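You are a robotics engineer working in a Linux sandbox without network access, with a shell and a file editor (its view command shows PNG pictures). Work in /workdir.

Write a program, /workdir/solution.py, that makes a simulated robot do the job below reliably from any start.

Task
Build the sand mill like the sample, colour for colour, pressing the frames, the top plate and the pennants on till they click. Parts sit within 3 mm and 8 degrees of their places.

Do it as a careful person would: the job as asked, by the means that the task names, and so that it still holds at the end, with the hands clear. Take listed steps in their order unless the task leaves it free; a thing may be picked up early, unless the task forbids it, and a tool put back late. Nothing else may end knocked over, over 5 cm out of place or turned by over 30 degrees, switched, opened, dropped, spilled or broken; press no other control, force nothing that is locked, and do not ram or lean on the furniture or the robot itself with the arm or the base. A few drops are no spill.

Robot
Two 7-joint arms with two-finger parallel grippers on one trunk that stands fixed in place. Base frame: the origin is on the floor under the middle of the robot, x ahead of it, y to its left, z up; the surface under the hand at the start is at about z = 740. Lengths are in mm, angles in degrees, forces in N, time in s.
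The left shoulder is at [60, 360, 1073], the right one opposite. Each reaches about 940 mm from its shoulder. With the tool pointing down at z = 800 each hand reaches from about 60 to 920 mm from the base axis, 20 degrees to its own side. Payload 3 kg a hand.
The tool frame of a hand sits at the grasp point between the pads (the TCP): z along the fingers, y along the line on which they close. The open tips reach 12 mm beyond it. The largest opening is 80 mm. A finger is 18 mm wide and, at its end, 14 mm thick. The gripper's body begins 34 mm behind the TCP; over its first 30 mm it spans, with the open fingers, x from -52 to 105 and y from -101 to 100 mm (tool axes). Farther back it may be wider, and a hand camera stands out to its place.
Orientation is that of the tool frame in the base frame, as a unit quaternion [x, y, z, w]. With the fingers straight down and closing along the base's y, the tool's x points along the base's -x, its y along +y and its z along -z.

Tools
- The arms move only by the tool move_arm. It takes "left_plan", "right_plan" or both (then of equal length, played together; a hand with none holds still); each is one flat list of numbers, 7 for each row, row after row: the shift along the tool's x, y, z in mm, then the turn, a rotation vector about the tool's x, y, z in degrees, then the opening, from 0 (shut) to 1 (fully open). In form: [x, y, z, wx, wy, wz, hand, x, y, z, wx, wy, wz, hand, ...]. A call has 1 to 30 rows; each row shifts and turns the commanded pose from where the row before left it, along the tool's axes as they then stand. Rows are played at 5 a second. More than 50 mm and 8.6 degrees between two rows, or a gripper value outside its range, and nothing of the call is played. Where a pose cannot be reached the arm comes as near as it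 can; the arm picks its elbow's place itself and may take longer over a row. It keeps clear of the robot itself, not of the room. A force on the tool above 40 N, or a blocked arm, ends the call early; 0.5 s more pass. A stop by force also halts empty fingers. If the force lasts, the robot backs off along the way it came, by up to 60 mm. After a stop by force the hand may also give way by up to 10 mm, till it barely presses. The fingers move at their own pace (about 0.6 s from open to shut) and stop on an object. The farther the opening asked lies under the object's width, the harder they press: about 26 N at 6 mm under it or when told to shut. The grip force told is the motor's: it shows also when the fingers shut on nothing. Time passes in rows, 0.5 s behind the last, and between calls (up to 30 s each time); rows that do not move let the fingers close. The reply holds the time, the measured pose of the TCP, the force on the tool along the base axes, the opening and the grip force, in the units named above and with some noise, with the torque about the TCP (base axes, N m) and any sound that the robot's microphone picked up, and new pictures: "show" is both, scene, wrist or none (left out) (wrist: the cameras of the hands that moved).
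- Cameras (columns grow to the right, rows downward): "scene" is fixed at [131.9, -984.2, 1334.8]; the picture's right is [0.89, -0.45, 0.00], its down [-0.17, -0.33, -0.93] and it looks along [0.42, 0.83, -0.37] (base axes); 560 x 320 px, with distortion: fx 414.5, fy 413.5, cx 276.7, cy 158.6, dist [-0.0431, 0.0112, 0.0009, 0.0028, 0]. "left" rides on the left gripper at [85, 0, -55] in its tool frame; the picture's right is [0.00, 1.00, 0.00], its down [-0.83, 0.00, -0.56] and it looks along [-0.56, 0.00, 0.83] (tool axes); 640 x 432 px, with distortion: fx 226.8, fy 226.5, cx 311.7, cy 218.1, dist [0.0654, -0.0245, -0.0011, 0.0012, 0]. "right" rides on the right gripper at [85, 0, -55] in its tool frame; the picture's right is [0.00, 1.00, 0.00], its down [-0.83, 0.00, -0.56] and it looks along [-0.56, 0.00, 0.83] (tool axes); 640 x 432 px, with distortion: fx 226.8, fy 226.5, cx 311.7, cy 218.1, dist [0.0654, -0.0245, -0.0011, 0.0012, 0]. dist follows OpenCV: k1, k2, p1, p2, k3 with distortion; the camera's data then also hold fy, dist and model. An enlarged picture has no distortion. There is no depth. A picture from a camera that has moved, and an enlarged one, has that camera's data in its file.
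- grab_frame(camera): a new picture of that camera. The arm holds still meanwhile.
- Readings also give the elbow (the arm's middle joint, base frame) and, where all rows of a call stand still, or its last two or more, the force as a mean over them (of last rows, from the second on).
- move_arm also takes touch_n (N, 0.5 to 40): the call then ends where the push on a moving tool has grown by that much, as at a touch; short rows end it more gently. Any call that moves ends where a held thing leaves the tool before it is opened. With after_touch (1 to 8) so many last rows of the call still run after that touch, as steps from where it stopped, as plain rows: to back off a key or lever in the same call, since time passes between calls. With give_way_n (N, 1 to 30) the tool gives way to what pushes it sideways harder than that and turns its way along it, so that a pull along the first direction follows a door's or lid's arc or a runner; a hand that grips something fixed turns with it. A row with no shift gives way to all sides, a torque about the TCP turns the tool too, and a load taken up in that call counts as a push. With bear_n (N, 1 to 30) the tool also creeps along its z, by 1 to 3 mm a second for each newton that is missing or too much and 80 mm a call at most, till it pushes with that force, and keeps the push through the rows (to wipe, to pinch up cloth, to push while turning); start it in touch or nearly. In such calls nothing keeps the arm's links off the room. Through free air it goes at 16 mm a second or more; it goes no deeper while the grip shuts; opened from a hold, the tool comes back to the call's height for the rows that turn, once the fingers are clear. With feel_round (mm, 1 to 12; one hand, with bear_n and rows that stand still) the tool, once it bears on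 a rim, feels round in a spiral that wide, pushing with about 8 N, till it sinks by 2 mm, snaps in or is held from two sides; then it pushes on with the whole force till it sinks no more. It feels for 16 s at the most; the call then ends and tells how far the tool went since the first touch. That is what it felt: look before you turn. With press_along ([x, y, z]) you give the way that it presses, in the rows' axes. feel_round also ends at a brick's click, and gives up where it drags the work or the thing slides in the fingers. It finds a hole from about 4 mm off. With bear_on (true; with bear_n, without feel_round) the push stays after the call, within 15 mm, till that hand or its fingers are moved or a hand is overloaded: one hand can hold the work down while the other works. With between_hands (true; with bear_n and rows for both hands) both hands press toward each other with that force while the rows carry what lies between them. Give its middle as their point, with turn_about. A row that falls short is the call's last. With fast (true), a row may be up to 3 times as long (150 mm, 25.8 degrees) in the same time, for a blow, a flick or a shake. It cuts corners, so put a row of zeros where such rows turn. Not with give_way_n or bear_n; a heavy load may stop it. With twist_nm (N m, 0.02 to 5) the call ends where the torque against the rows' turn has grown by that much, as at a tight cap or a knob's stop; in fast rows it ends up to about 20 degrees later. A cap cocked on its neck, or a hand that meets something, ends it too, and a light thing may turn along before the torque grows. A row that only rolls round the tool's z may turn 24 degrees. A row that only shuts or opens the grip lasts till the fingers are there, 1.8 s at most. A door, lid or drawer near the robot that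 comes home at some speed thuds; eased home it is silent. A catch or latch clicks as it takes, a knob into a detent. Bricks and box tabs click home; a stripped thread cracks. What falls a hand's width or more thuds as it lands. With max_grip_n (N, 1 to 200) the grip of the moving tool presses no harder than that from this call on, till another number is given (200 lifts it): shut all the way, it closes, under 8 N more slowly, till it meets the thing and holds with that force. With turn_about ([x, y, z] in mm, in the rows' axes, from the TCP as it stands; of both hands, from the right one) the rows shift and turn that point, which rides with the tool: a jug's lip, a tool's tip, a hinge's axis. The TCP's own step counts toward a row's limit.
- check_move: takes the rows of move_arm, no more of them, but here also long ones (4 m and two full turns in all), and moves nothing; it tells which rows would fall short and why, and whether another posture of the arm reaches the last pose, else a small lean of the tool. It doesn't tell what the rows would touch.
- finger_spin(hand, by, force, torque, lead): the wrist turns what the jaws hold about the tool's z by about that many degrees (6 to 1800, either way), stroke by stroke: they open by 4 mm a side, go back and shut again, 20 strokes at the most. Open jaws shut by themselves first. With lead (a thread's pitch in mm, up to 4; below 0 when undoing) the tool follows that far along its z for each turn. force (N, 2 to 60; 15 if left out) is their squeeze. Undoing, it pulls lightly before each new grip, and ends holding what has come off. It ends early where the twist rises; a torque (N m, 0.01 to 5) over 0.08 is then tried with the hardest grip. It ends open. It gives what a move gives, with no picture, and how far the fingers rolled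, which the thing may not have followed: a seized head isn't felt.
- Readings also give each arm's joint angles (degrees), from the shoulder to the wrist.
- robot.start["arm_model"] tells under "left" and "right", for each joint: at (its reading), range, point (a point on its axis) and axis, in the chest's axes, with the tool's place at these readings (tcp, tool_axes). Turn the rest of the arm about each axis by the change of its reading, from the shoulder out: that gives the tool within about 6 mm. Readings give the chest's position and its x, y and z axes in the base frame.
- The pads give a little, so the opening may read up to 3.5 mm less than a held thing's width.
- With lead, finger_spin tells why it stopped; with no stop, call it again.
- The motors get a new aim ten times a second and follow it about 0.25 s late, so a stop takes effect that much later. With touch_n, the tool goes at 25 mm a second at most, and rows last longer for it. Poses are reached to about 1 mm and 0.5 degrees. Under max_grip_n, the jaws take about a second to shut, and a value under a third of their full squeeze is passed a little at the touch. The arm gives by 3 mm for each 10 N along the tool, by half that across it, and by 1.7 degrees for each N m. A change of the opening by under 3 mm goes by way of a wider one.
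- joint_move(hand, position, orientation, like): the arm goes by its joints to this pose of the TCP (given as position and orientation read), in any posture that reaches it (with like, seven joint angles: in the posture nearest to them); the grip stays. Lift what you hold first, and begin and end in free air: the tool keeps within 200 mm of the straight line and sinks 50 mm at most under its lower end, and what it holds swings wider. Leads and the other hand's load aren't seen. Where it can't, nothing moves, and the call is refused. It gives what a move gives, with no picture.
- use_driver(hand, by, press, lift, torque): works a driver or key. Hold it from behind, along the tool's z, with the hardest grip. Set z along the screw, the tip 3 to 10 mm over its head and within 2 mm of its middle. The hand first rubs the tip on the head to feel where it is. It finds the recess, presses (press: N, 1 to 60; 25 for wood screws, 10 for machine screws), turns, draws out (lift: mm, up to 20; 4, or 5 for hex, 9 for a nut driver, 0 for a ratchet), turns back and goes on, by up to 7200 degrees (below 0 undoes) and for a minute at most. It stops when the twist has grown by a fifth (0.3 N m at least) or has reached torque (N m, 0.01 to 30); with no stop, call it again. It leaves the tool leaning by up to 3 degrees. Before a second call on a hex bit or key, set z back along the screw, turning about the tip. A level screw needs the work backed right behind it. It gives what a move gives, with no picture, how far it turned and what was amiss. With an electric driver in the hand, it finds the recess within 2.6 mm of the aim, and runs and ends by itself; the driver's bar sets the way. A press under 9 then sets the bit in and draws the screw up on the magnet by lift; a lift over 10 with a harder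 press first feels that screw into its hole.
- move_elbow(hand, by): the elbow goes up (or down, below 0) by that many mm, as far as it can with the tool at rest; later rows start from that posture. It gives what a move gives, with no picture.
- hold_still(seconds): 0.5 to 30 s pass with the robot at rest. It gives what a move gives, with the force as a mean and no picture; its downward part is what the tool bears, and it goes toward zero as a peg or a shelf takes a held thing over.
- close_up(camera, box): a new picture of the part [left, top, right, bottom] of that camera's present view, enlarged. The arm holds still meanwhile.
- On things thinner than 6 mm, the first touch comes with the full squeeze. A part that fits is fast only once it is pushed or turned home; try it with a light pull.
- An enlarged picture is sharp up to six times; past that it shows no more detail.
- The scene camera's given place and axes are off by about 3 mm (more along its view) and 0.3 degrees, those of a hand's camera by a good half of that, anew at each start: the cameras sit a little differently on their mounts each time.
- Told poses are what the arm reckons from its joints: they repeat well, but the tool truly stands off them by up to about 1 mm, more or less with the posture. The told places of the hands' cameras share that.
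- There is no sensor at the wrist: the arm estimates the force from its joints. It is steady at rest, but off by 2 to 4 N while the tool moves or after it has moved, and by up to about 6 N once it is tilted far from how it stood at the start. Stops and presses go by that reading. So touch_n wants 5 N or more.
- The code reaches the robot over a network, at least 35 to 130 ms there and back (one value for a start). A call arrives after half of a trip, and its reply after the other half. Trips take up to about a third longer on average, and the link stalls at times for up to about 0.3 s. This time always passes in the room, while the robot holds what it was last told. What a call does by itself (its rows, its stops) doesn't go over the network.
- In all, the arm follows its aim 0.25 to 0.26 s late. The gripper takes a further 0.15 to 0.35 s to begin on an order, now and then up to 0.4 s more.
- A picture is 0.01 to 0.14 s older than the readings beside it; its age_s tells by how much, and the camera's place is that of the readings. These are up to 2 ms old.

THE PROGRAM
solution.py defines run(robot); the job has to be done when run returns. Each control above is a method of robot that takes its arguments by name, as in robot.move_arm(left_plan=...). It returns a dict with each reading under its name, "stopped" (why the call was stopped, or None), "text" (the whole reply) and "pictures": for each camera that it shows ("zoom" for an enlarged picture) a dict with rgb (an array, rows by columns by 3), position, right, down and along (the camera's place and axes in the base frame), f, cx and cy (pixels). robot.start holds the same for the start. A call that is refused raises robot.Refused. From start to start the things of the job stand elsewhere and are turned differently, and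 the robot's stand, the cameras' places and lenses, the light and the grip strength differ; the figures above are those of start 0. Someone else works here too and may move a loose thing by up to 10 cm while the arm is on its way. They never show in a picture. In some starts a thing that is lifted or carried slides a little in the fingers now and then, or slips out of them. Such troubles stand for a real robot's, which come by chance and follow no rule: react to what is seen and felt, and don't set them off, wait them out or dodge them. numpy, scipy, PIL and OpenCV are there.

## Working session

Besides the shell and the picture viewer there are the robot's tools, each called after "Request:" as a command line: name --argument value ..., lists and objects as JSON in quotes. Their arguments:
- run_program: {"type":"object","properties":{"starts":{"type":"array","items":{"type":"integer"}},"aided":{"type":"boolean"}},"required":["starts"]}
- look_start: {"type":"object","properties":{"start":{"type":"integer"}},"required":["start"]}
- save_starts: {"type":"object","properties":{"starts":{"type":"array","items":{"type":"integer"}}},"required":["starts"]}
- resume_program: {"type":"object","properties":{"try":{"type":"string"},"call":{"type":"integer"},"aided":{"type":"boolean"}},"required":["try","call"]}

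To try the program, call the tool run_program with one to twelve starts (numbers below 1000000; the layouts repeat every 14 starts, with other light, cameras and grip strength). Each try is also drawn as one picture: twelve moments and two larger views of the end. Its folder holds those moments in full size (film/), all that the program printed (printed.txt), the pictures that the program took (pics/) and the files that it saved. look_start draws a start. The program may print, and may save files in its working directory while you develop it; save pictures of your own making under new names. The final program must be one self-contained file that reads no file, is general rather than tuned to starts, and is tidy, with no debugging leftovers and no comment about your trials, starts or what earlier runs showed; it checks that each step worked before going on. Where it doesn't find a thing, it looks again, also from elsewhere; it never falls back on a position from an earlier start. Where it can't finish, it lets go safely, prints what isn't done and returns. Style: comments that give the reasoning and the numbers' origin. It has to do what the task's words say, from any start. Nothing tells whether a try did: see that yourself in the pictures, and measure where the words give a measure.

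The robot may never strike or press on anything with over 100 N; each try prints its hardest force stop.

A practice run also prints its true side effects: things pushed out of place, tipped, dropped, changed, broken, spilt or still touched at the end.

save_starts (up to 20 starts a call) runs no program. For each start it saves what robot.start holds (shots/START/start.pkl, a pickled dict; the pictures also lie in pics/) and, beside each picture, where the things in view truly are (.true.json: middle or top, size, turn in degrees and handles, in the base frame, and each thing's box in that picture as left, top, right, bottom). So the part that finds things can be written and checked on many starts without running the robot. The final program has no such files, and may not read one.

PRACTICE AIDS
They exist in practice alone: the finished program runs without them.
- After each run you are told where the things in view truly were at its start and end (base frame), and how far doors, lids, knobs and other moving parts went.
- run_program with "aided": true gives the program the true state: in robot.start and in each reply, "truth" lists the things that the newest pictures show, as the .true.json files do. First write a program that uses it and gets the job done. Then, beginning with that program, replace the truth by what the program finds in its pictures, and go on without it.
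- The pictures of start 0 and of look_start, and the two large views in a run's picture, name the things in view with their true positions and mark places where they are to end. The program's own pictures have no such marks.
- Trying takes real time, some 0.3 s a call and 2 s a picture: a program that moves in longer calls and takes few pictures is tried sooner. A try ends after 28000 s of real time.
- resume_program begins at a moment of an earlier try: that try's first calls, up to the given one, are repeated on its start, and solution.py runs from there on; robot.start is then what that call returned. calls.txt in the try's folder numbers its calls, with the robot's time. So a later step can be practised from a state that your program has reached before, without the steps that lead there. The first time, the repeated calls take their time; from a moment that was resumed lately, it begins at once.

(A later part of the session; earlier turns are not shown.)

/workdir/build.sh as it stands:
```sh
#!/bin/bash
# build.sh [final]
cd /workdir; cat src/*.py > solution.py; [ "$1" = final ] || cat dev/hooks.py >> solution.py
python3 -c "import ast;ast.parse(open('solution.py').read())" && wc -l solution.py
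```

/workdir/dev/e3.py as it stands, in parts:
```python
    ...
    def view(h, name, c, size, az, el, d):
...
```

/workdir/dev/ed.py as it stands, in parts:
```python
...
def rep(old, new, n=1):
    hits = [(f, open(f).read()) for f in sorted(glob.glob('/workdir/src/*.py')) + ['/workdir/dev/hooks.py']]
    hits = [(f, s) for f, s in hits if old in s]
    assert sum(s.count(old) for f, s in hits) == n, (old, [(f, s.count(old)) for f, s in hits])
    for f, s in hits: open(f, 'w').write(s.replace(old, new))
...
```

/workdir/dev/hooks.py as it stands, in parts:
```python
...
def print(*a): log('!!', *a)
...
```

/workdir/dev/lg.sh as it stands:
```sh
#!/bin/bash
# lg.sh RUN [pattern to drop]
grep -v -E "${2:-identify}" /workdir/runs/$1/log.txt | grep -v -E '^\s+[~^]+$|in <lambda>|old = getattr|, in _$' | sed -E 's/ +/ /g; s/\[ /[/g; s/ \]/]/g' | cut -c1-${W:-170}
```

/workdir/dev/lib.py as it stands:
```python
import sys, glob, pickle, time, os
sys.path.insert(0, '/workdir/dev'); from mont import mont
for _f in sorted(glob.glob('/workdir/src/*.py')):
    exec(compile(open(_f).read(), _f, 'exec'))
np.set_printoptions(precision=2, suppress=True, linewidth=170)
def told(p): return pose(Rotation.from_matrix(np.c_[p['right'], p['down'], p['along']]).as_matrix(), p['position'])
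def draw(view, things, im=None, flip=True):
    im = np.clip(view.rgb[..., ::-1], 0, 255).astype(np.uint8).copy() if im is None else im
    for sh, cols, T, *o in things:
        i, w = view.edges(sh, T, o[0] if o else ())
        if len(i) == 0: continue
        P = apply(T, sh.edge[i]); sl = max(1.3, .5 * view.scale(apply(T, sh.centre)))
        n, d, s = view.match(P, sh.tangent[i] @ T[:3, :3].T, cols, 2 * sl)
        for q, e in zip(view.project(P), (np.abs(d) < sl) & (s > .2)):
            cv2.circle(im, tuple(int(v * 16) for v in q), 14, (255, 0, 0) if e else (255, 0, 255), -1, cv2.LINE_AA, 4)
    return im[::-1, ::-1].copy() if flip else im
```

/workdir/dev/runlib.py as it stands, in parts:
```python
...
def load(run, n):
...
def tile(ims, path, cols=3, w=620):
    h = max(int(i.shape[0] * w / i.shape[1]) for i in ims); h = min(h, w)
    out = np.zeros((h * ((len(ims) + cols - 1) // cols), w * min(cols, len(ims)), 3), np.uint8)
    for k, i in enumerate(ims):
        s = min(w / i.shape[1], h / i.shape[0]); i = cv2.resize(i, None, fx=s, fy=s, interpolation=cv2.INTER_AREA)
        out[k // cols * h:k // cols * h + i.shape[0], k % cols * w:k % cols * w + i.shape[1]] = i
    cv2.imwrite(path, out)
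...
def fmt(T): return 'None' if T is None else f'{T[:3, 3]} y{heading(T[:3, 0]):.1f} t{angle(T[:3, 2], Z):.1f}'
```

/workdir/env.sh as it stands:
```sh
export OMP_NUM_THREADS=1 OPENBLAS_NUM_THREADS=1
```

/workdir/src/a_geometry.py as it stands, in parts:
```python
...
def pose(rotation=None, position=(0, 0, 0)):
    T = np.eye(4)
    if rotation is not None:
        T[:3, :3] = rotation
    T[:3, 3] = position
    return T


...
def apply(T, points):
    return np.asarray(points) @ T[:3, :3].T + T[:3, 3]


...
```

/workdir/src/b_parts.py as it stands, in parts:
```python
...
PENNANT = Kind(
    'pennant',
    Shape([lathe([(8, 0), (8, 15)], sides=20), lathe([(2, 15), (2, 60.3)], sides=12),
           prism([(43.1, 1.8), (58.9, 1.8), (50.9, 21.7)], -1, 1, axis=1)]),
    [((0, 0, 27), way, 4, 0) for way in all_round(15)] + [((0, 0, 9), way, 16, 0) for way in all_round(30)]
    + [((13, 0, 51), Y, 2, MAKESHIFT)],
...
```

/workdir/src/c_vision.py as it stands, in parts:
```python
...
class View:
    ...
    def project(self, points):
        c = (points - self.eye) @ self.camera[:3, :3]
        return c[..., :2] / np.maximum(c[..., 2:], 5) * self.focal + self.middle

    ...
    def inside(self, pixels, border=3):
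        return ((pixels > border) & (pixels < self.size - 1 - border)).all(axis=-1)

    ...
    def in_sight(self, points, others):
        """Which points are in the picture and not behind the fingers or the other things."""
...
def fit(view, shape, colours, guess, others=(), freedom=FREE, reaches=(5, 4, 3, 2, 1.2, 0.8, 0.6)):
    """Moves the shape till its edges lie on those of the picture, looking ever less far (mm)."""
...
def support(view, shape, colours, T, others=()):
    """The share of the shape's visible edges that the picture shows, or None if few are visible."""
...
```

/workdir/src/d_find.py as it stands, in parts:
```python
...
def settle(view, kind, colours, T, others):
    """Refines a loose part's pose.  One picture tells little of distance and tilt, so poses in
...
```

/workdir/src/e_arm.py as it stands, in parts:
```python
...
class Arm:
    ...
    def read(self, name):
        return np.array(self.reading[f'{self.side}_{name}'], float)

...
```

```bash
cd /workdir && cat src/d_find.py
```

```text
# ----------------------------------------------------------------------------------------------
# Finding the parts
# ----------------------------------------------------------------------------------------------

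RESTING = (20, 20, 0.7, 15, 15, 30)                  # freedoms of a thing that lies on the floor,
STANDING = (20, 20, 0.3, 0.05, 0.05, 30)             # that stands flat on it
ROLLING = (20, 20, 0.3, 0.5, 0.5, 30)                # and of a wheel with its axle level
UNMOVED = (0.25, 0.25, 0.25, 0.3, 0.3, 3)            # of a thing that is thought to be where it was
UPRIGHT = [(0,), (15, 30)]                           # tilts to look for, in groups
TOPPLED = [(45, 60, 75, 90, 105), (120, 135, 150, 165, 180)]
SURE, LIKELY = 0.6, 0.4      # likeness: a part in its true pose gets 0.6 to 0.9, another part under 0.3


def first(pair):
    return pair[0]


def attitudes(kind, tilts):
    """Rotations, some 15 degrees apart, of a part whose z axis is tilted by these angles."""
    if kind is WHEEL:                                # it rolls, so there the axle's slope counts
        return [(turn(Z, yaw) @ turn(Y, tilt) @ turn(X, roll))[:3, :3] for tilt in tilts if tilt <= 90
                for yaw in range(0, 360 if tilt else 180, 12) for roll in (0, 20, 40)]
    spins = [0] if kind.axis is not None else range(0, 360 // len(kind.likes),
                                                     24 if kind is PENNANT else 10)
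    rotations = []
    for tilt in tilts:
        for way in np.linspace(0, 360, max(1, round(30 * np.sin(np.radians(tilt)))), endpoint=False):
            lean = turn(turn(Z, way)[:3, 0], tilt)
            rotations += [(lean @ turn(Z, spin))[:3, :3] for spin in spins]
    return rotations


def alike(kind, T, reference):
    """Of the poses in which the part looks the same as in T, the one nearest to the reference."""
    options = [T @ L for L in kind.likes]
    if kind.axis is not None:
        axis = reference[:3, :3] @ kind.axis
        options = [pose((swing(axis, P[:3, :3] @ kind.axis) @ reference)[:3, :3], T[:3, 3])
                   for P in options]
    return min(options, key=lambda P: norm(turn_between(reference, P)))


def close_to(kind, A, B, distance, degrees):
    apart = norm(apply(A, kind.shape.centre) - apply(B, kind.shape.centre))
    return apart < distance and norm(turn_between(alike(kind, A, B), B)) < degrees


def gap_below(kind, T):
    """How far the part is above the board or the table (below zero: sunk into them)."""
    points = apply(T, kind.shape.points)
    return float((points[:, 2] - floor_z(points, -2)).min())


def lean_of(kind, T):
    return abs(90 - angle(T[:3, 0], Z)) if kind is WHEEL else angle(T[:3, 2], Z)


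def levelled(kind, T):
    """The part turned upright about its middle; a wheel, till its axle is level."""
    axis, level = (T[:3, 0], unit(T[:3, 0] * (1, 1, 0))) if kind is WHEEL else (T[:3, 2], Z)
    return about(apply(T, kind.shape.centre), swing(axis, level)) @ T


def landed(kind, T, eye):
    """The part slid along the line of sight till it rests on the floor."""
    ray = unit(apply(T, kind.shape.centre) - eye)
    low, high = -90, 90
    for _ in range(10):
        middle = (low + high) / 2
        low, high = (middle, high) if gap_below(kind, shift(middle * ray) @ T) > 0 else (low, middle)
    return shift(low * ray) @ T


def likeness(view, kind, colours, T, others=()):
    """How well a part in this pose explains the picture, from 0 to 1.

    Its edges and its colours must be there, and there should be no other strong edges within its
    outline, nor more of its colour right outside.
    """
    shape = kind.shape
    score = support(view, shape, colours, T, others)
    if not score:
        return 0.0
    points = apply(T, shape.points)
    seen = view.in_sight(points, others)
    for k, colour in enumerate(colours):
        pixels = view.project(points[seen & (kind.paint == k)])
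        if len(pixels):
            tint = cv2.dilate(view.tint((colour,)), np.ones((3, 3), np.uint8))
            score *= ramp(sample(tint, pixels[None]).mean(), 0.1, 0.75)

    centre = apply(T, shape.centre)
    rim = np.ones((2 * int(max(2, view.scale(centre))) + 1,) * 2, np.uint8)
    offsets = [(thing, apply(thing[1], thing[0].centre) - view.eye) for thing in list(others)]
    nearby = [(thing, offset) for thing, offset in offsets
              if norm(np.cross(unit(centre - view.eye), offset)) < thing[0].radius + shape.radius]
    in_front = [thing for thing, offset in nearby if norm(offset) < norm(centre - view.eye)]
    mask = view.outline([(shape, T)])
    within = mask > cv2.dilate(view.outline(view.hand + in_front), rim)
    known = mask | view.outline(view.hand + [thing for thing, _ in nearby])
    around = cv2.dilate(mask, rim, iterations=3) > cv2.dilate(known, rim)
    if 'white' not in colours and around.any():
        score *= 1 - min(1, 2 * view.tint(colours)[around].mean())
    drawn = np.zeros_like(mask)
    index = shape.edges_seen(apply(inv(T), view.eye))[0]
    half = shape.tangent[index] * shape.length[index, None] / 2
    lines = view.project(apply(T, np.stack([shape.edge[index] - half, shape.edge[index] + half], 1)))
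    cv2.polylines(drawn, np.round(lines).astype(np.int32), False, 1, len(rim) + 1)
    strong = view.strength(np.hypot(*(norm(s[within]) for s in view.slopes))) ** 4
    stray = strong[drawn[within] == 0].sum() / (strong.sum() + 0.03 * within.sum() + 1)
    return float(score * (1 - 0.7 * stray))


def settle(view, kind, colours, T, others):
    """Refines a loose part's pose.  One picture tells little of distance and tilt, so poses in
    which it rests on the floor, or even stands flat, are tried as well and are favoured."""
    shape, fine = kind.shape, (2, 1.2, 0.8, 0.6, 0.6)
    resting = fit(view, shape, colours, landed(kind, T, view.eye), others, RESTING, fine)
    options = [(-0.06, fit(view, shape, colours, T, others, FREE, fine)), (0, resting)]
    if lean_of(kind, resting) < 15:
        flat = landed(kind, levelled(kind, resting), view.eye)
        options.append((0.04, fit(view, shape, colours, flat, others,
                                  ROLLING if kind is WHEEL else STANDING, (3, *fine))))
    return max(((likeness(view, kind, colours, P, others) + favour
                 + 0.03 * min(0, gap_below(kind, P) + 4), P) for favour, P in options), key=first)


def best_fits(view, shape, colours, guesses, others, freedom=FREE):
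    fits = [fit(view, shape, colours, T, others, freedom) for T in guesses]
    return sorted(fits, key=lambda T: -(support(view, shape, colours, T, others) or 0))


def recognise(view, kind, colours, near, others, tilts, reach):
    """The likeness and the best pose of such a part near this point."""
    best = (0.0, None)
    for group in tilts:
        guesses = sweep(view, kind.shape, colours, near, attitudes(kind, group), reach)
        tried = []
        for T in best_fits(view, kind.shape, colours, guesses[:3 + 2 * len(group)], ()):
            if len(tried) < 2 and not any(close_to(kind, T, U, 4, 10) for U in tried):
                tried.append(T)
                best = max(best, settle(view, kind, colours, T, others), key=first)
    return best


def spots(view, colour, others):
    """Points where the picture shows a colour that no known thing accounts for; the plainest first."""
    scale = view.scale(view.on_level(view.size / 2, 0))
    cue = view.tint((colour,)).copy()
    if colour == 'white':                            # white plastic is only a little brighter than the board
        grey = view.rgb.min(axis=2)
        board = view.outline([(BOARDS, pose())]) > 0
        plain = np.float32(board & (cue > 0.5))
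        for _ in range(3):
            usual = smooth(grey * plain, 30 * scale) / (smooth(plain, 30 * scale) + 1e-6)
            plain *= np.abs(grey - usual) < 0.12 * usual
        cue[board] *= ramp(grey / (usual + 1), 1.08, 1.2)[board]
        cue *= view.outline([(TABLE_TOP, pose())])
    rim = np.ones((2 * int(2.5 * scale) + 1,) * 2, np.uint8)
    cue[cv2.dilate(view.outline(view.hand + list(others)), rim) > 0] = 0
    cue = smooth(cue, 13 * scale)[::4, ::4]
    rows, columns = np.nonzero((cue == cv2.dilate(cue, np.ones((7, 7)))) & (cue > 0.01))
    order = np.argsort(-cue[rows, columns])
    return [view.on_level(4.0 * np.array([columns[k], rows[k]]), 15) for k in order]


def on_table(point):
    return (point[:2] > TABLE[0] - 20).all() and point[1] < TABLE[1, 1] + 50
```

```bash
cd /workdir && . ./env.sh; cat dev/show.py dev/runlib.py; python3 dev/show.py 023_start0 97 126
```

```text
exec(open('/workdir/dev/runlib.py').read())
a = sys.argv[1:]; plain = '-p' in a; a = [x for x in a if x != '-p']
ims = []; run = None
for x in a:
    if '_' in x or 'start' in x: run = x
    else: ims.append(overlay(run, int(x), plain=plain))
tile(ims, '/tmp/show.png', cols=2 if len(ims) in (2, 4) else 3, w=760 if len(ims) in (1, 2, 4) else 560)
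exec(open('/workdir/dev/lib.py').read())
def load(run, n):
    run = run if os.path.isdir(run) else sorted(glob.glob(f'/workdir/runs/{run}*'))[0]
    d = pickle.load(open(f'{run}/v{n:03d}.pkl', 'rb'))
    f = sorted(glob.glob(f'{run}/pics/*_zoom.png'), key=lambda s: int(os.path.basename(s).split('_')[0]))[n - 1]
    pic = dict(d['pic'], rgb=cv2.imread(f)[..., ::-1])
    v = View(pic, d['camera'], d['gains'], list(zip([FINGER, FINGER, PALM], d['hand'])))
    parts = mill_parts()
    for p, T, dn in zip(parts, d['poses'], d['done']): p.pose, p.done = T, dn
    d['parts'] = parts; d['tool'] = d['hand'][2] if d['hand'] else None
    d['loadpart'] = None if d['load'] is None else parts[1 + d['load']]
    smp = [(p.kind.shape, shift(SAMPLE_AT) @ p.design) for p in parts]
    d['things'] = lambda *but: FIXTURES + smp + [p.thing for p in parts if p.pose is not None and p not in but]
    return v, d
def overlay(run, n, nxt=True, plain=False):
    v, d = load(run, n)
    e = d
    if nxt:
        try: e = load(run, n + 1)[1]
        except Exception: pass
    th = [(p.kind.shape, p.colours, p.pose, e['things'](p)) for p in e['parts'] if p.pose is not None and (d['load'] is None or p is not e['parts'][1 + d['load']])]
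    if d['load'] is not None:
        th.append((d['loadpart'].kind.shape, d['loadpart'].colours, d['tool'] @ e['held']))
    im = draw(v, [] if plain else th)
    cv2.putText(im, f'{n}', (5, 20), 0, .7, (0, 255, 255), 2)
    return im
def tile(ims, path, cols=3, w=620):
    h = max(int(i.shape[0] * w / i.shape[1]) for i in ims); h = min(h, w)
    out = np.zeros((h * ((len(ims) + cols - 1) // cols), w * min(cols, len(ims)), 3), np.uint8)
    for k, i in enumerate(ims):
        s = min(w / i.shape[1], h / i.shape[0]); i = cv2.resize(i, None, fx=s, fy=s, interpolation=cv2.INTER_AREA)
        out[k // cols * h:k // cols * h + i.shape[0], k % cols * w:k % cols * w + i.shape[1]] = i
    cv2.imwrite(path, out)
class FakeRobot:
    Refused = Exception
    def __init__(self): self.start = pickle.load(open(sorted(glob.glob('/workdir/shots/*/start.pkl'))[0], 'rb'))
    def check_move(self, **k): return dict(text='')
def builder(d):
    b = Builder(FakeRobot())
    for p, T, dn in zip((b.foot, *b.parts), d['poses'], d['done']): p.pose, p.done = T, dn
    for a in b.arms: a.work = d['work']
    b.load = None if d['load'] is None else b.parts[d['load']]; b.held = d['held']
    return b
def fmtt(T): return f'{T[:3, 3].round()} yaw{heading(-T[:3, 0]):.0f} pitch{np.degrees(np.arcsin(-T[2, 0])):.0f} roll{np.degrees(np.arcsin(T[2, 1])):.0f}'
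def fmt(T): return 'None' if T is None else f'{T[:3, 3]} y{heading(T[:3, 0]):.1f} t{angle(T[:3, 2], Z):.1f}'
```

View /tmp/show.png

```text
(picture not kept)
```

```bash
cd /workdir && cat src/c_vision.py
```

```text
# ----------------------------------------------------------------------------------------------
# Seeing
# ----------------------------------------------------------------------------------------------

# Hue, its spread and the least saturation of the toy's plastics.  The table's wood lies between
# orange and yellow, but is duller than both.
PLASTICS = dict(red=(1, 12, 0.45), orange=(22, 9, 0.55), yellow=(46, 11, 0.58), green=(131, 20, 0.3),
                teal=(172, 14, 0.3), blue=(218, 16, 0.3), purple=(272, 22, 0.3), pink=(336, 13, 0.3))

# How far a fit may stray from its guess: along x, y, z, then round them.
FREE = (20, 20, 20, 30, 30, 30)


def ramp(x, low, high):
    return np.clip((x - low) / (high - low), 0, 1)


def sample(image, pixels):
    pixels = np.asarray(pixels, np.float32)
    return cv2.remap(image, pixels[..., 0], pixels[..., 1], cv2.INTER_LINEAR)


def smooth(image, sigma):
    small = cv2.resize(image, None, fx=0.25, fy=0.25, interpolation=cv2.INTER_AREA)
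    return cv2.resize(cv2.GaussianBlur(small, (0, 0), sigma / 4), image.shape[1::-1])


class View:
    """A picture without distortion, with the pose of its camera."""

    def __init__(self, picture, camera, gains=1.0, hand=()):
        self.camera, self.eye = camera, camera[:3, 3]
        self.hand = list(hand)                       # (shape, pose) of the fingers in the picture
        self.focal, self.middle = picture['f'], np.array([picture['cx'], picture['cy']])
        self.rgb = cv2.GaussianBlur((picture['rgb'] * gains).astype(np.float32), (0, 0), 0.9)
        self.size = np.array(self.rgb.shape[1::-1])
        even = np.sqrt(self.rgb + 8)                 # the root evens out grain in light and shade
        self.slopes = [cv2.Sobel(even, -1, 1, 0), cv2.Sobel(even, -1, 0, 1)]
        self.grain = max(0.25, float(np.median(norm(self.slopes[0][::4, ::4]))))
        self.tints = {}

    def project(self, points):
        c = (points - self.eye) @ self.camera[:3, :3]
        return c[..., :2] / np.maximum(c[..., 2:], 5) * self.focal + self.middle

    def ray(self, pixel):
        return unit(self.camera[:3, :3] @ np.r_[(pixel - self.middle) / self.focal, 1])

    def on_level(self, pixel, z):
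        ray = self.ray(pixel)
        return self.eye + ray * (z - self.eye[2]) / min(ray[2], -0.05)

    def scale(self, point):
        """Pixels to the mm at that point."""
        return self.focal / np.maximum((point - self.eye) @ self.camera[:3, 2], 20)

    def inside(self, pixels, border=3):
        return ((pixels > border) & (pixels < self.size - 1 - border)).all(axis=-1)

    def tint(self, colours):
        """How much each pixel looks like one of the colours, from 0 to 1."""
        if colours not in self.tints:
            hue, saturation, value = cv2.split(cv2.cvtColor(self.rgb / 255, cv2.COLOR_RGB2HSV))
            maps = []
            for colour in colours:
                if colour == 'white':
                    maps.append(ramp(saturation, 0.32, 0.2) * ramp(value, 0.12, 0.2))
                elif colour == 'black':
                    maps.append(ramp(value, 0.5, 0.3))
                else:
                    middle, spread, least = PLASTICS[colour]
                    maps.append(ramp(np.abs(wrap(hue - middle)), spread + 2, spread - 2)
                                * ramp(saturation, least - 0.06, least + 0.06))
            self.tints[colours] = np.max(maps, axis=0).astype(np.float32)
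        return self.tints[colours]

    def strength(self, slope):
        """Edge strength from 0 to 1; it saturates so that faint white edges count, too."""
        slope = np.maximum(slope - self.grain, 0)
        return slope / (slope + 2 * self.grain)

    def in_sight(self, points, others):
        """Which points are in the picture and not behind the fingers or the other things."""
        seen = self.inside(self.project(points))
        rays = unit(points - self.eye)
        for shape, T in self.hand + list(others):
            offset = apply(T, shape.centre) - self.eye
            near = seen & (offset @ offset - (rays @ offset) ** 2 < shape.radius ** 2)
            if near.any():
                back = inv(T)
                seen[near] = ~hidden(apply(back, points[near]), apply(back, self.eye),
                                     shape.triangles, slack=2.0)
        return seen

    def outline(self, things):
        """Mask of the pixels that these (shape, pose) pairs cover."""
        mask = np.zeros(self.rgb.shape[:2], np.uint8)
        for shape, T in things:
            corners = np.clip(self.project(apply(T, shape.triangles)), -5000, 5000)
            for triangle in np.round(corners * 4).astype(np.int32):
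                cv2.fillConvexPoly(mask, triangle, 1, shift=2)
        return mask

    def edges(self, shape, T, others=()):
        """The shape's edge samples that can be seen, and their weights: creases are often faint."""
        index, contour = shape.edges_seen(apply(inv(T), self.eye))
        seen = self.in_sight(apply(T, shape.edge[index]), others)
        return index[seen], (shape.length[index] * np.where(contour, 1, 0.5))[seen]

    def match(self, points, tangents, colours, reach):
        """Looks up to `reach` pixels across each model edge for the picture's edge.

        Gives the direction of the search, the offset found (pixels) and the edge's strength.
        """
        pixels = self.project(points)
        along = unit(self.project(points + 0.1 * tangents) - pixels).astype(np.float32)
        across = along[:, ::-1] * np.float32([1, -1])
        steps = np.arange(-int(reach) - 1, int(reach) + 2)
        line = pixels[:, None] + steps[:, None] * across[:, None]
        dx, dy = (sample(s, line) for s in self.slopes)
        slope, askew = (norm(dx * d[:, :1, None] + dy * d[:, 1:, None]) for d in (across, along))
        before, peak, after = slope[:, :-2], slope[:, 1:-1], slope[:, 2:]
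        beside = across[:, None] * max(2.5, 1.5 * self.scale(points[0]))   # rims shine; look past them
        tint = np.max([sample(self.tint(colours), line[:, 1:-1] + k * beside) for k in (-1, 0, 1)], 0)
        strength = (self.strength(peak - askew[:, 1:-1]) * (peak >= before) * (peak > after)
                    * (0.2 + 0.8 * tint))
        best = np.arange(len(points)), np.argmax(strength * np.exp(-(steps[1:-1] / reach) ** 2), 1)
        bend = np.minimum((before - 2 * peak + after)[best], -1e-6)
        return across, steps[1:-1][best[1]] + (before - after)[best] / bend / 2, strength[best]


def fit(view, shape, colours, guess, others=(), freedom=FREE, reaches=(5, 4, 3, 2, 1.2, 0.8, 0.6)):
    """Moves the shape till its edges lie on those of the picture, looking ever less far (mm)."""
    T, strayed = guess, np.zeros(6)
    prior = np.diag(1 / np.square(np.r_[freedom[:3], np.radians(freedom[3:])]))
    for count, reach in enumerate(reaches):
        if count % 2 == 0:
            index, weight = view.edges(shape, T, others)
        if len(index) < 5:
            break
        points, centre = apply(T, shape.edge[index]), apply(T, shape.centre)
        scale = view.scale(centre)
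        reach = max(reach, 2.5 / scale)
        across, offset, strength = view.match(points, shape.tangent[index] @ T[:3, :3].T, colours,
                                              reach * scale)
        moved = view.project(points + 0.01 * np.eye(3)[:, None]) - view.project(points)
        by_shift = np.einsum('kij,ij->ik', moved, across) / 0.01 / scale
        J, offset, step = np.c_[by_shift, np.cross(points - centre, by_shift)], offset / scale, np.zeros(6)
        for _ in range(5):
            # An edge is good to about 0.15 mm over each 10 mm of its length: a weight of 4 to the mm.
            w = 4 * weight * strength / (1 + (3 * (offset - J @ step) / reach) ** 2) ** 2
            step = np.linalg.solve(J.T @ (J * w[:, None]) + prior, J.T @ (w * offset) - prior @ strayed)
        strayed += step
        T = shift(step[:3]) @ about(centre, pose(rotation_by(step[3:]))) @ T
    return T


def support(view, shape, colours, T, others=()):
    """The share of the shape's visible edges that the picture shows, or None if few are visible."""
    index, weight = view.edges(shape, T, others)
    if weight.sum() < 25:
        return None
    slack = max(1.3, 0.5 * view.scale(apply(T, shape.centre)))
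    _, offset, strength = view.match(apply(T, shape.edge[index]), shape.tangent[index] @ T[:3, :3].T,
                                     colours, 2 * slack)
    return float(np.average(ramp(strength, 0.1, 0.45) * np.exp(-(offset / slack) ** 4), weights=weight))


def direction_maps(view, colours, low, cell, cells):
    """Coarse maps of where the picture has an edge in each of eight directions, then of the colour.

    The maps begin at the pixel `low` and have `cells` cells a side, each `cell` pixels wide.
    """
    fine = min(3, int(np.ceil(cell)))
    steps = (np.arange(cells * fine) - (fine - 1) / 2) * cell / fine
    grid = low + np.stack(np.meshgrid(steps, steps), axis=-1)
    dx, dy = (sample(s, grid) for s in view.slopes)
    tint = sample(view.tint(colours), grid)
    xx, yy, xy = (dx * dx).sum(2), (dy * dy).sum(2), (dx * dy).sum(2)
    spread = np.ones((2 * fine + 1,) * 2, np.uint8)
    strength = view.strength(np.sqrt(xx + yy) - view.grain) * cv2.dilate(tint, spread)
    direction = np.arctan2(2 * xy, xx - yy) / 2
    maps = [cv2.dilate(strength * np.cos(direction - k * np.pi / 8) ** 8, spread) for k in range(8)]
    maps = np.array([cv2.GaussianBlur(cv2.resize(m, (cells, cells), interpolation=cv2.INTER_AREA),
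                                      (0, 0), 0.7) for m in maps + [tint]])
    maps[:8] -= 0.5 * maps[:8].mean(axis=0)          # clutter has edges in every direction
    return maps


def sweep(view, shape, colours, near, rotations, reach):
    """Slides the shape, in each rotation, up to `reach` mm round a point; the best poses first."""
    scale = view.scale(near)
    cell = scale * max(1.2, shape.radius / 26)
    window = 2 * int(reach * scale / cell) + 1
    cells = window + int(3.2 * shape.radius * scale / cell)
    low = view.project(near) - cell * (cells // 2)
    windows = np.lib.stride_tricks.sliding_window_view(
        direction_maps(view, colours, low, cell, cells), (window, window), axis=(1, 2))

    def corner(pixels):
        column, row = np.clip(np.round((pixels - low) / cell) - window // 2, 0, cells - window).T
        return row.astype(int), column.astype(int)

    found = []
    for rotation in rotations:
        T = pose(rotation, near - rotation @ shape.centre)
        index, weight = shape.sketch(apply(inv(T), view.eye))
        points = apply(T, shape.edge[index])
        pixels = view.project(points)
        along = view.project(points + shape.tangent[index] @ rotation.T) - pixels
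        direction = np.round(np.arctan2(along[:, 0], -along[:, 1]) * 8 / np.pi).astype(int) % 8
        weight = weight * np.minimum(1, norm(along) / scale)
        score = np.tensordot(weight, windows[(direction, *corner(pixels))], 1) / weight.sum() ** 0.75
        body = view.project(apply(T, shape.points[::len(shape.points) // 30]))
        score *= windows[(8, *corner(body))].mean(axis=0)
        best = np.unravel_index(score.argmax(), score.shape)
        found.append((score[best], T, (np.array(best[::-1]) - window // 2) * cell))
    found.sort(key=lambda entry: -entry[0])
    ray, pixel = unit(near - view.eye), view.project(near)
    return [about(view.eye, swing(ray, view.ray(pixel + moved))) @ T
            for score, T, moved in found[:20] if score > max(0.4, 0.7 * found[0][0])]
```

```bash
cd /workdir && . ./env.sh; cat dev/ed.py; python3 - <<'E'
exec(open('dev/ed.py').read())
rep("""    seen = view.in_sight(points, others)
    for k, colour in enumerate(colours):""", """    seen = view.in_sight(points, [*others, (shape, T)] if kind is PENNANT else others)   # the mast may hide the flag
    for k, colour in enumerate(colours):""")
E
./build.sh; cat > /tmp/t.py <<'E'
exec(open('/workdir/dev/runlib.py').read())
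for n in (97,109,126,138,150,93,96,121):
    v,d=load('023_start0',n)
    for p in d['parts'][-2:]:
        if p.pose is not None and v.inside(v.project(p.pose[:3,3][None]))[0]:
            o=d['things'](p)
            s,T=settle(v,p.kind,p.colours,fit(v,p.kind.shape,p.colours,p.pose,o),o); print(n,round(s,2),fmt(T))
E
python3 /tmp/t.py; W=200 dev/lg.sh 023_start5 'short at' | grep -n -E "pail|MOVE" | head -24
```

```text
import glob
def rep(old, new, n=1):
    hits = [(f, open(f).read()) for f in sorted(glob.glob('/workdir/src/*.py')) + ['/workdir/dev/hooks.py']]
    hits = [(f, s) for f, s in hits if old in s]
    assert sum(s.count(old) for f, s in hits) == n, (old, [(f, s.count(old)) for f, s in hits])
    for f, s in hits: open(f, 'w').write(s.replace(old, new))
def span(start, end, new):
    hits = [(f, open(f).read()) for f in sorted(glob.glob('/workdir/src/*.py'))]
    hits = [(f, s) for f, s in hits if start in s]
    assert len(hits) == 1 and hits[0][1].count(start) == 1, start
    f, s = hits[0]; i = s.index(start); j = len(s) if end is None else s.index(end, i + 1)
    open(f, 'w').write(s[:i] + new + s[j:])
2182 solution.py
97 0.59 [105.2  -99.86   0.06] y120.5 t0.0
109 0.7 [105.27 -99.81  -0.02] y119.9 t0.0
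126 0.8 [ 250.34 -119.35    0.09] y39.9 t0.0
138 0.05 [ 250.28 -119.24    0.11] y33.9 t0.0
150 0.17 [ 250.27 -119.24    0.08] y34.3 t0.0
93 0.58 [ 170.03 -146.07  -11.94] y-178.6 t0.0
93 0.04 [ 249.21 -118.41    0.03] y36.0 t0.0
96 0.92 [104.21 -98.14   0.03] y120.0 t0.0
121 0.85 [104.32 -98.52   0.  ] y119.4 t0.0
13:[16s c22 p18] identify [69. 153. 15.] 35 -> purple pail 0.65 [70. 156.2 -12.1] y-23.4 t0.0 err[1.1 -3.8 -0.1] 0.3s
14:[16s c23 p19] identify [70. 156. 2.] 12 -> purple pail 0.54 [69.3 156.1 -12.] y-10.7 t0.0 err[0.4 -3.9 -0.] 1.0s
34:[56s c38 p31] MOVE white pan seat right cost 3.8 w50 s0 [24. -84. 18.] yaw87 pitch-20 roll0 -> [-21. 0. 23.] yaw180 pitch-20 roll0
41:[94s c68 p36] MOVE red frame ASIDE right cost 9.2 w12 s0 [1. 79. 47.] yaw87 pitch10 roll-0 -> [-12. -81. 47.] yaw90 pitch10 roll0
46:[123s c85 p40] MOVE purple pail ASIDE right cost 51.9 w5 s34 [22. 160. 24.] yaw83 pitch35 roll-0 -> [93. -115. 36.] yaw135 pitch40 roll0
47:[132s c87 p41] measure purple pail [68.5 159.2 -12.] y-24.5 t0.0 moved[-0.8 3.1 -0.] s0.63 err[-0.4 -0.9 -0.]
48:[150s c99 p41] !! purple pail: the fingers missed it
50:[156s c104 p43] measure purple pail None 
53:[156s c105 p44] identify [72. 134. 15.] 35 -> purple pail 0.68 [75.5 148.8 -12.2] y-66.0 t0.0 err[0.6 -3.2 -0.2] 0.4s
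54:[156s c106 p45] identify [75. 149. 2.] 12 -> purple pail 0.48 [75.2 149. -11.9] y14.6 t0.0 err[0.3 -3. 0.1] 1.0s
64:[184s c114 p50] !! purple pail: no grasp is within reach
66:[200s c124 p54] !! purple pail: no grasp is within reach
68:[216s c134 p58] !! purple pail: no grasp is within reach
70:[232s c144 p62] !! purple pail: no grasp is within reach
72:[257s c156 p66] MOVE blue frame seat left cost 7.5 w48 s0 [-147. 115. 42.] yaw79 pitch12 roll-4 -> [-51. 2. 60.] yaw-0 pitch30 roll0
81:[298s c190 p71] MOVE yellow wheel seat left cost 0.5 w76 s0 [-227. 3. 21.] yaw90 pitch5 roll-0 -> [-20. 2. 55.] yaw89 pitch5 roll0
88:[333s c224 p76] MOVE red frame seat left cost 0.6 w70 s0 [17. -80. 46.] yaw90 pitch-0 roll0 -> [-21. 2. 121.] yaw89 pitch0 roll0
97:[369s c257 p81] MOVE pink wheel seat left cost 0.4 w76 s0 [-261. -74. 21.] yaw88 pitch0 roll-0 -> [-22. 0. 106.] yaw89 pitch0 roll0
104:[405s c291 p86] MOVE green frame seat left cost 0.5 w70 s0 [-221. 76. 26.] yaw92 pitch0 roll-0 -> [-21. 1. 155.] yaw90 pitch0 roll-0
113:[445s c325 p91] MOVE orange wheel seat left cost 6.1 w36 s0 [-139. 3. 21.] yaw-1 pitch0 roll0 -> [-34. 2. 160.] yaw-0 pitch-0 roll0
120:[480s c358 p96] MOVE white top plate seat left cost 7.7 w48 s0 [-97. -84. 15.] yaw-1 pitch10 roll-0 -> [-33. 2. 195.] yaw-0 pitch10 roll0
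129:[524s c393 p101] MOVE yellow hopper seat right cost 0.7 w54 s0 [231. -26. 38.] yaw150 pitch-0 roll-0 -> [-22. 2. 217.] yaw150 pitch0 roll-0
136:[555s c421 p106] MOVE green sieve seat right cost 0.3 w54 s0 [136. -34. 19.] yaw120 pitch-0 roll0 -> [-20. 1. 232.] yaw180 pitch-0 roll-0
143:[584s c447 p111] MOVE red pennant seat right cost 0.2 w4 s0 [15. -143. 19.] yaw-166 pitch-0 roll0 -> [24. 2. 219.] yaw165 pitch-0 roll-0
```

```bash
cd /workdir && . ./env.sh; sed -n '/^PENNANT/,/^$/p' src/b_parts.py; grep -n "def draw" -A22 dev/lib.py; cat > /tmp/t.py <<'E'
exec(open('/workdir/dev/runlib.py').read())
ims=[]
for n in (97,126,138,150):
    v,d=load('023_start0',n)
    for p in d['parts'][-2:]:
        if p.pose is not None and v.inside(v.project(p.pose[:3,3][None]))[0]:
            o=d['things'](p)
            F=fit(v,p.kind.shape,p.colours,p.pose,o)
            s,T=settle(v,p.kind,p.colours,F,o); print(n,round(s,2),fmt(p.pose),fmt(F),fmt(T), support(v,p.kind.shape,p.colours,T,o))
            im=draw(v,[(p.kind.shape,p.colours,T,o)]); c=v.project(apply(T,np.array([(5,0,55.)])))[0].astype(int)
            ims.append(cv2.resize(im[max(0,c[1]-80):c[1]+100,c[0]-90:c[0]+90],None,fx=3,fy=3))
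tile(ims,'/tmp/show.png',cols=4,w=400)
E
python3 /tmp/t.py
```

```text
PENNANT = Kind(
    'pennant',
    Shape([lathe([(8, 0), (8, 15)], sides=20), lathe([(2, 15), (2, 60.3)], sides=12),
           prism([(43.1, 1.8), (58.9, 1.8), (50.9, 21.7)], -1, 1, axis=1)]),
    [((0, 0, 27), way, 4, 0) for way in all_round(15)] + [((0, 0, 9), way, 16, 0) for way in all_round(30)]
    + [((13, 0, 51), Y, 2, MAKESHIFT)],
    entry=8, sides=(96,), presses=[(60.3 * Z + 7 * way, way, 0) for way in all_round(45)])
PENNANT.paint[(PENNANT.shape.points[:, 0] > 2.1) & (PENNANT.shape.points[:, 2] > 40)] = 1   # the flag

7:def draw(view, things, im=None, flip=True):
8-    im = np.clip(view.rgb[..., ::-1], 0, 255).astype(np.uint8).copy() if im is None else im
9-    for sh, cols, T, *o in things:
10-        i, w = view.edges(sh, T, o[0] if o else ())
11-        if len(i) == 0: continue
12-        P = apply(T, sh.edge[i]); sl = max(1.3, .5 * view.scale(apply(T, sh.centre)))
13-        n, d, s = view.match(P, sh.tangent[i] @ T[:3, :3].T, cols, 2 * sl)
14-        for q, e in zip(view.project(P), (np.abs(d) < sl) & (s > .2)):
15-            cv2.circle(im, tuple(int(v * 16) for v in q), 14, (255, 0, 0) if e else (255, 0, 255), -1, cv2.LINE_AA, 4)
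16-    return im[::-1, ::-1].copy() if flip else im
97 0.59 [104.21 -98.14   0.03] y120.0 t0.0 [105.27 -99.86   0.22] y120.4 t0.5 [105.2  -99.86   0.06] y120.5 t0.0 0.9556775300689978
126 0.8 [ 251.22 -120.61    0.07] y40.0 t0.0 [ 250.14 -119.56    0.57] y39.7 t0.5 [ 250.34 -119.35    0.09] y39.9 t0.0 0.9512641545429468
138 0.05 [ 251.18 -120.68    0.18] y39.9 t0.0 [ 250.07 -119.4     0.61] y33.9 t0.7 [ 250.28 -119.24    0.11] y33.9 t0.0 0.8273011184334118
150 0.17 [ 251.05 -120.69    0.14] y40.1 t0.0 [ 250.18 -119.36    0.49] y34.0 t0.9 [ 250.27 -119.24    0.08] y34.3 t0.0 0.8180075217348786
```

View /tmp/show.png

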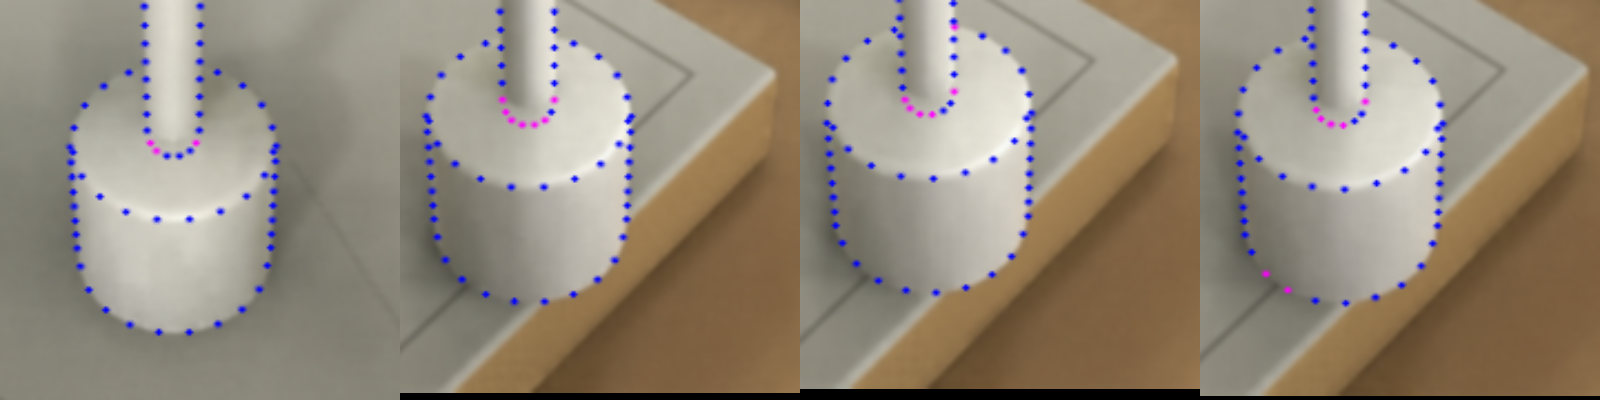

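```bash
cd /workdir && . ./env.sh; python3 dev/show.py 023_start5 41 45; cat src/b_parts.py; sed -n 84,102p runs/023_start5/calls.txt
```

```text
# ----------------------------------------------------------------------------------------------
# The toy.  Its sizes were taken from close pictures of the parts.  A part's origin is the middle
# of its underside (a wheel's: its middle), with x along the foot and z up as it sits on the mill.
# ----------------------------------------------------------------------------------------------

SIDES = (-1, 1)
TOWER_X, RING_X = -20, 44                            # on the foot
FOOT_TOP, FRAME_HEIGHT = 24, 52
PEGS = [(29 * a, 15 * b) for a in SIDES for b in SIDES]


def peg(x, y, z, height=6):
    return lathe([(3, z), (3, z + height - 2), (1.9, z + height)], (x, y), sides=10)


def foot_solids():
    solids = [tray(64.2, 34.1, [(1.8, 0), (1.8, 3.8), (1.2, 4.4)]),
              lathe([(17.7, 4.4), (17.7, 10.4), (14.6, 10.4), (14.6, 4.4)], (RING_X, 0))]
    for a in SIDES:
        solids += [block((TOWER_X + 23 * a, TOWER_X + 35 * a), (-24, 24), (4.4, FOOT_TOP)),
                   block((TOWER_X - 20, TOWER_X + 20), (26.5 * a, 29.4 * a), (4.4, 7.5))]
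    return solids + [peg(TOWER_X + x, y, FOOT_TOP) for x, y in PEGS]


def frame_solids():
    half = [(24, 0), (24, FRAME_HEIGHT), (8, FRAME_HEIGHT), (4.2, 45.5), (4.2, 25.4)]
    wall = half + [(-y, z) for y, z in half[::-1]]
    return ([prism(wall, x, x + 12, axis=0) for x in (-35, 23)]
            + [block((-23, 23), (20 * a, 24 * a), (0, 6)) for a in SIDES]
            + [peg(x, y, FRAME_HEIGHT) for x, y in PEGS])


def wheel_solids():
    paddle = block((-18.4, 18.4), (-0.95, 0.95), (-17.4, 17.4))
    return ([lathe([(3.4, -37.9), (3.4, 37.9)], axis=0, sides=12)]
            + [lathe([(18, x), (18, x + 2.2)], axis=0) for x in (-20.6, 18.4)]
            + [apply(turn(X, 60 * k), paddle) for k in range(3)])


class Kind:
    """What is the same for all parts of one make."""

    def __init__(self, name, shape, pinches, entry, sides=(), likes=(), axis=None, presses=()):
        self.name, self.shape, self.clicks = name, shape, bool(presses)
        self.pinches = pinches       # (middle of the pads, closing direction, width, dislike)
        self.presses = presses       # where to click it home: (middle of the tips, direction, opening)
        self.entry = entry           # how far above its seat it first meets the mill
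        self.sides = sides           # its tilt when on its side, then tilts from which it tips to that
        self.axis = axis             # it may be turned at will about this axis
        self.likes = [pose()] + list(likes)          # other turns that leave it the same
        self.paint = np.zeros(len(shape.points))     # which of a part's colours each point has


def all_round(step):
    return [turn(Z, a)[:3, 1] for a in range(0, 180, step)]


HALF_TURN = [turn(Z, 180)]
MAKESHIFT = 10                       # dislike of a hold that only serves to get a part out of a corner
FOOT = Kind('foot', Shape(foot_solids()), [], 0)
FRAME = Kind(
    'frame', Shape(frame_solids()),
    [((0, y, z), X, 70, y / 14) for y in (0, 14) for z in (10, 24, 34, 43)]
    + [((29, 0, z), Y, 48, 2) for z in (10, 24, 34, 43)]
    + [((29, y, z), X, 12, 3) for y in (-15, 0, 15) for z in (14, 30, 44)],
    entry=6, sides=(90, 75, 105), likes=HALF_TURN,
    presses=[((0, 0, 58), unit((x, y, 0)), 51) for x, y in PEGS[:2]])      # on two opposite pegs
# Pads that meet only the paddles' tips squeeze a wheel out, so they take the axle or a disc.
WHEEL = Kind(
    'wheel', Shape(wheel_solids()),
    [((0, 0, 0), X, 76, 0), ((12.3, 0, 0), Y, 36, 2), ((19.5, 0, 0), Y, 36, 2),
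     ((0, 0, 14.5), X, 41, 1), ((32, 0, 0), Y, 7, MAKESHIFT)],
    entry=26, likes=HALF_TURN, axis=X)
PLATE = Kind(
    'top plate',
    Shape([block((-54, 54), (-24, 24), (0, 10))] + [peg(44 * a, 0, 10, 8) for a in SIDES],
          [(x, y, z, r, side) for z, side in ((0, -1), (10, 1))
           for x, y, r in [(0, 0, 9.1)] + [(x, y, 3.3) for x, y in PEGS]]),
    [((x, 0, z), Y, 48, x / 15) for x in (0, 10, 25, 44) for z in (9.5, 3)]
    + [((44, 0, 19.5), way, 6, MAKESHIFT) for way in all_round(30)],
    entry=6, sides=(90,), likes=HALF_TURN, presses=[((0, 0, 10), way, 20) for way in all_round(45)])
PAN = Kind(
    'pan',
    Shape([tray(18, 21, [(2.5, 0), (4, 1.5), (4, 15.4), (3.4, 16), (2.6, 16), (2, 15.4), (2, 3.2)])]),
    [((0, 0, z), way, width, 0) for way, width in ((Y, 50), (X, 44)) for z in (15, 11, 5)]
    + [((0, 24, 14), Y, 2, MAKESHIFT), ((21, 0, 14), X, 2, MAKESHIFT)],
    entry=20, sides=(90, 80, 100), likes=HALF_TURN)
PAIL = Kind(
    'pail', Shape([lathe([(13.3, 0), (13.8, 1), (14, 10), (16, 28), (14.2, 28), (12.6, 2)])]),
    [((0, 0, 22.5), Y, 32, 0), ((0, 0, 7), Y, 29, 1), ((0, 13.5, 33.5), Y, 5, MAKESHIFT)],
    entry=6, sides=(86, 100, 110), axis=Z)
HOPPER = Kind(
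    'hopper',
    Shape([lathe([(8, 0), (8, 9), (13, 9), (13, 12.4), (27, 30), (27, 40), (24.8, 40), (24.8, 31),
                  (6, 12), (6, 0.5)])]),
    [((0, 0, 34), Y, 54, 0), ((0, 0, 30), Y, 54, 1), ((0, 0, -1), Y, 16, 4),
     ((0, 25, 41), Y, 4, MAKESHIFT)],
    entry=9, sides=(58, 70, 80, 90, 100), axis=Z)
SIEVE = Kind(
    'sieve',
    Shape([lathe([(22, 0), (22, 6.8), (27, 6.8), (27, 17), (24.8, 17), (24.8, 9), (20.5, 9),
                  (20.5, 2)])]),
    [((0, 0, z), Y, 54, (16 - z) / 2) for z in (16, 12, 8)] + [((0, 25, 19), Y, 4, MAKESHIFT)],
    entry=7, sides=(90, 80, 70), axis=Z)
PENNANT = Kind(
    'pennant',
    Shape([lathe([(8, 0), (8, 15)], sides=20), lathe([(2, 15), (2, 60.3)], sides=12),
           prism([(43.1, 1.8), (58.9, 1.8), (50.9, 21.7)], -1, 1, axis=1)]),
    [((0, 0, 27), way, 4, 0) for way in all_round(15)] + [((0, 0, 9), way, 16, 0) for way in all_round(30)]
    + [((13, 0, 51), Y, 2, MAKESHIFT)],
    entry=8, sides=(96,), presses=[(60.3 * Z + 7 * way, way, 0) for way in all_round(45)])
PENNANT.paint[(PENNANT.shape.points[:, 0] > 2.1) & (PENNANT.shape.points[:, 2] > 40)] = 1   # the flag

PLATE_Z = FOOT_TOP + 3 * FRAME_HEIGHT

# The work frame has its origin under the middle of the foot, x towards the pail's ring and y
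# towards the wall.  The work board and its fixtures are laid out round the foot like this.
BOARD = np.array([(-280, -125), (280, 130)])
TABLE = np.array([(-301, -168), (480, 181)])
NEXT_BOARD_X = 300
TABLE_Z, WALL_Y = -12, 186
BOARD_GREY = np.array([1.04, 1.0, 0.91])             # its red, green and blue under a plain camera
SAMPLE_AT = (194, 78, 0)
TABLE_TOP = Shape([block(*TABLE.T, (TABLE_Z - 1, TABLE_Z))], spacing=50)
BOARDS = Shape([block(x, BOARD[:, 1], (TABLE_Z, 0)) for x in (BOARD[:, 0], (NEXT_BOARD_X, TABLE[1, 0]))],
               spacing=50)
CORNER_BLOCKS = Shape([block((x0 * a, 74 * a), (y0 * b, 44 * b), (0, 11))
                       for a in SIDES for b in SIDES for x0, y0 in ((52, 37.5), (67.5, 22))])
RAILS = Shape([block((-22, 22), (11 * a, 15 * a), (0, 3.5)) for a in SIDES])
FIXTURES = ([(CORNER_BLOCKS, shift(at)) for at in ((0, 0, 0), SAMPLE_AT)]
            + [(RAILS, shift(x, y, 0)) for x, y in ((-129, 2), (-229, 2), (-206, -81))]
            + [(Shape([block((123, 193), (12, 30), (0, 0.2))]), pose())]        # the sample's label
            + [(Shape([peg(0, 0, 0, 8)]), shift(x, -95, 0)) for x in (164, 227)]
            + [(Shape([lathe([(15, 0), (15, 10), (9, 10), (9, 0.1)], sides=16)]), shift(231, -25, 0))])


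def floor_z(points, margin=0.0):
    """Height of the board or the table under each point; the boards count `margin` larger."""
    x, y = points[..., 0], points[..., 1]
    along = ((x > BOARD[0, 0] - margin) & (x < BOARD[1, 0] + margin)) | (x > NEXT_BOARD_X - margin)
    return np.where(along & (y > BOARD[0, 1] - margin) & (y < BOARD[1, 1] + margin), 0.0, TABLE_Z)
84 123.5 s close_up
85 128.0 s check_move
86 132.1 s move_arm
87 132.2 s close_up
88 133.1 s move_arm
89 136.6 s move_arm
90 137.4 s move_arm
91 138.8 s move_arm
92 140.0 s move_arm
93 141.4 s move_arm
94 142.8 s move_arm
95 144.2 s move_arm
96 145.6 s move_arm
97 146.4 s move_arm
98 147.9 s move_arm
99 149.8 s move_arm
100 151.5 s hold_still
101 152.7 s move_arm
102 156.1 s move_arm
```

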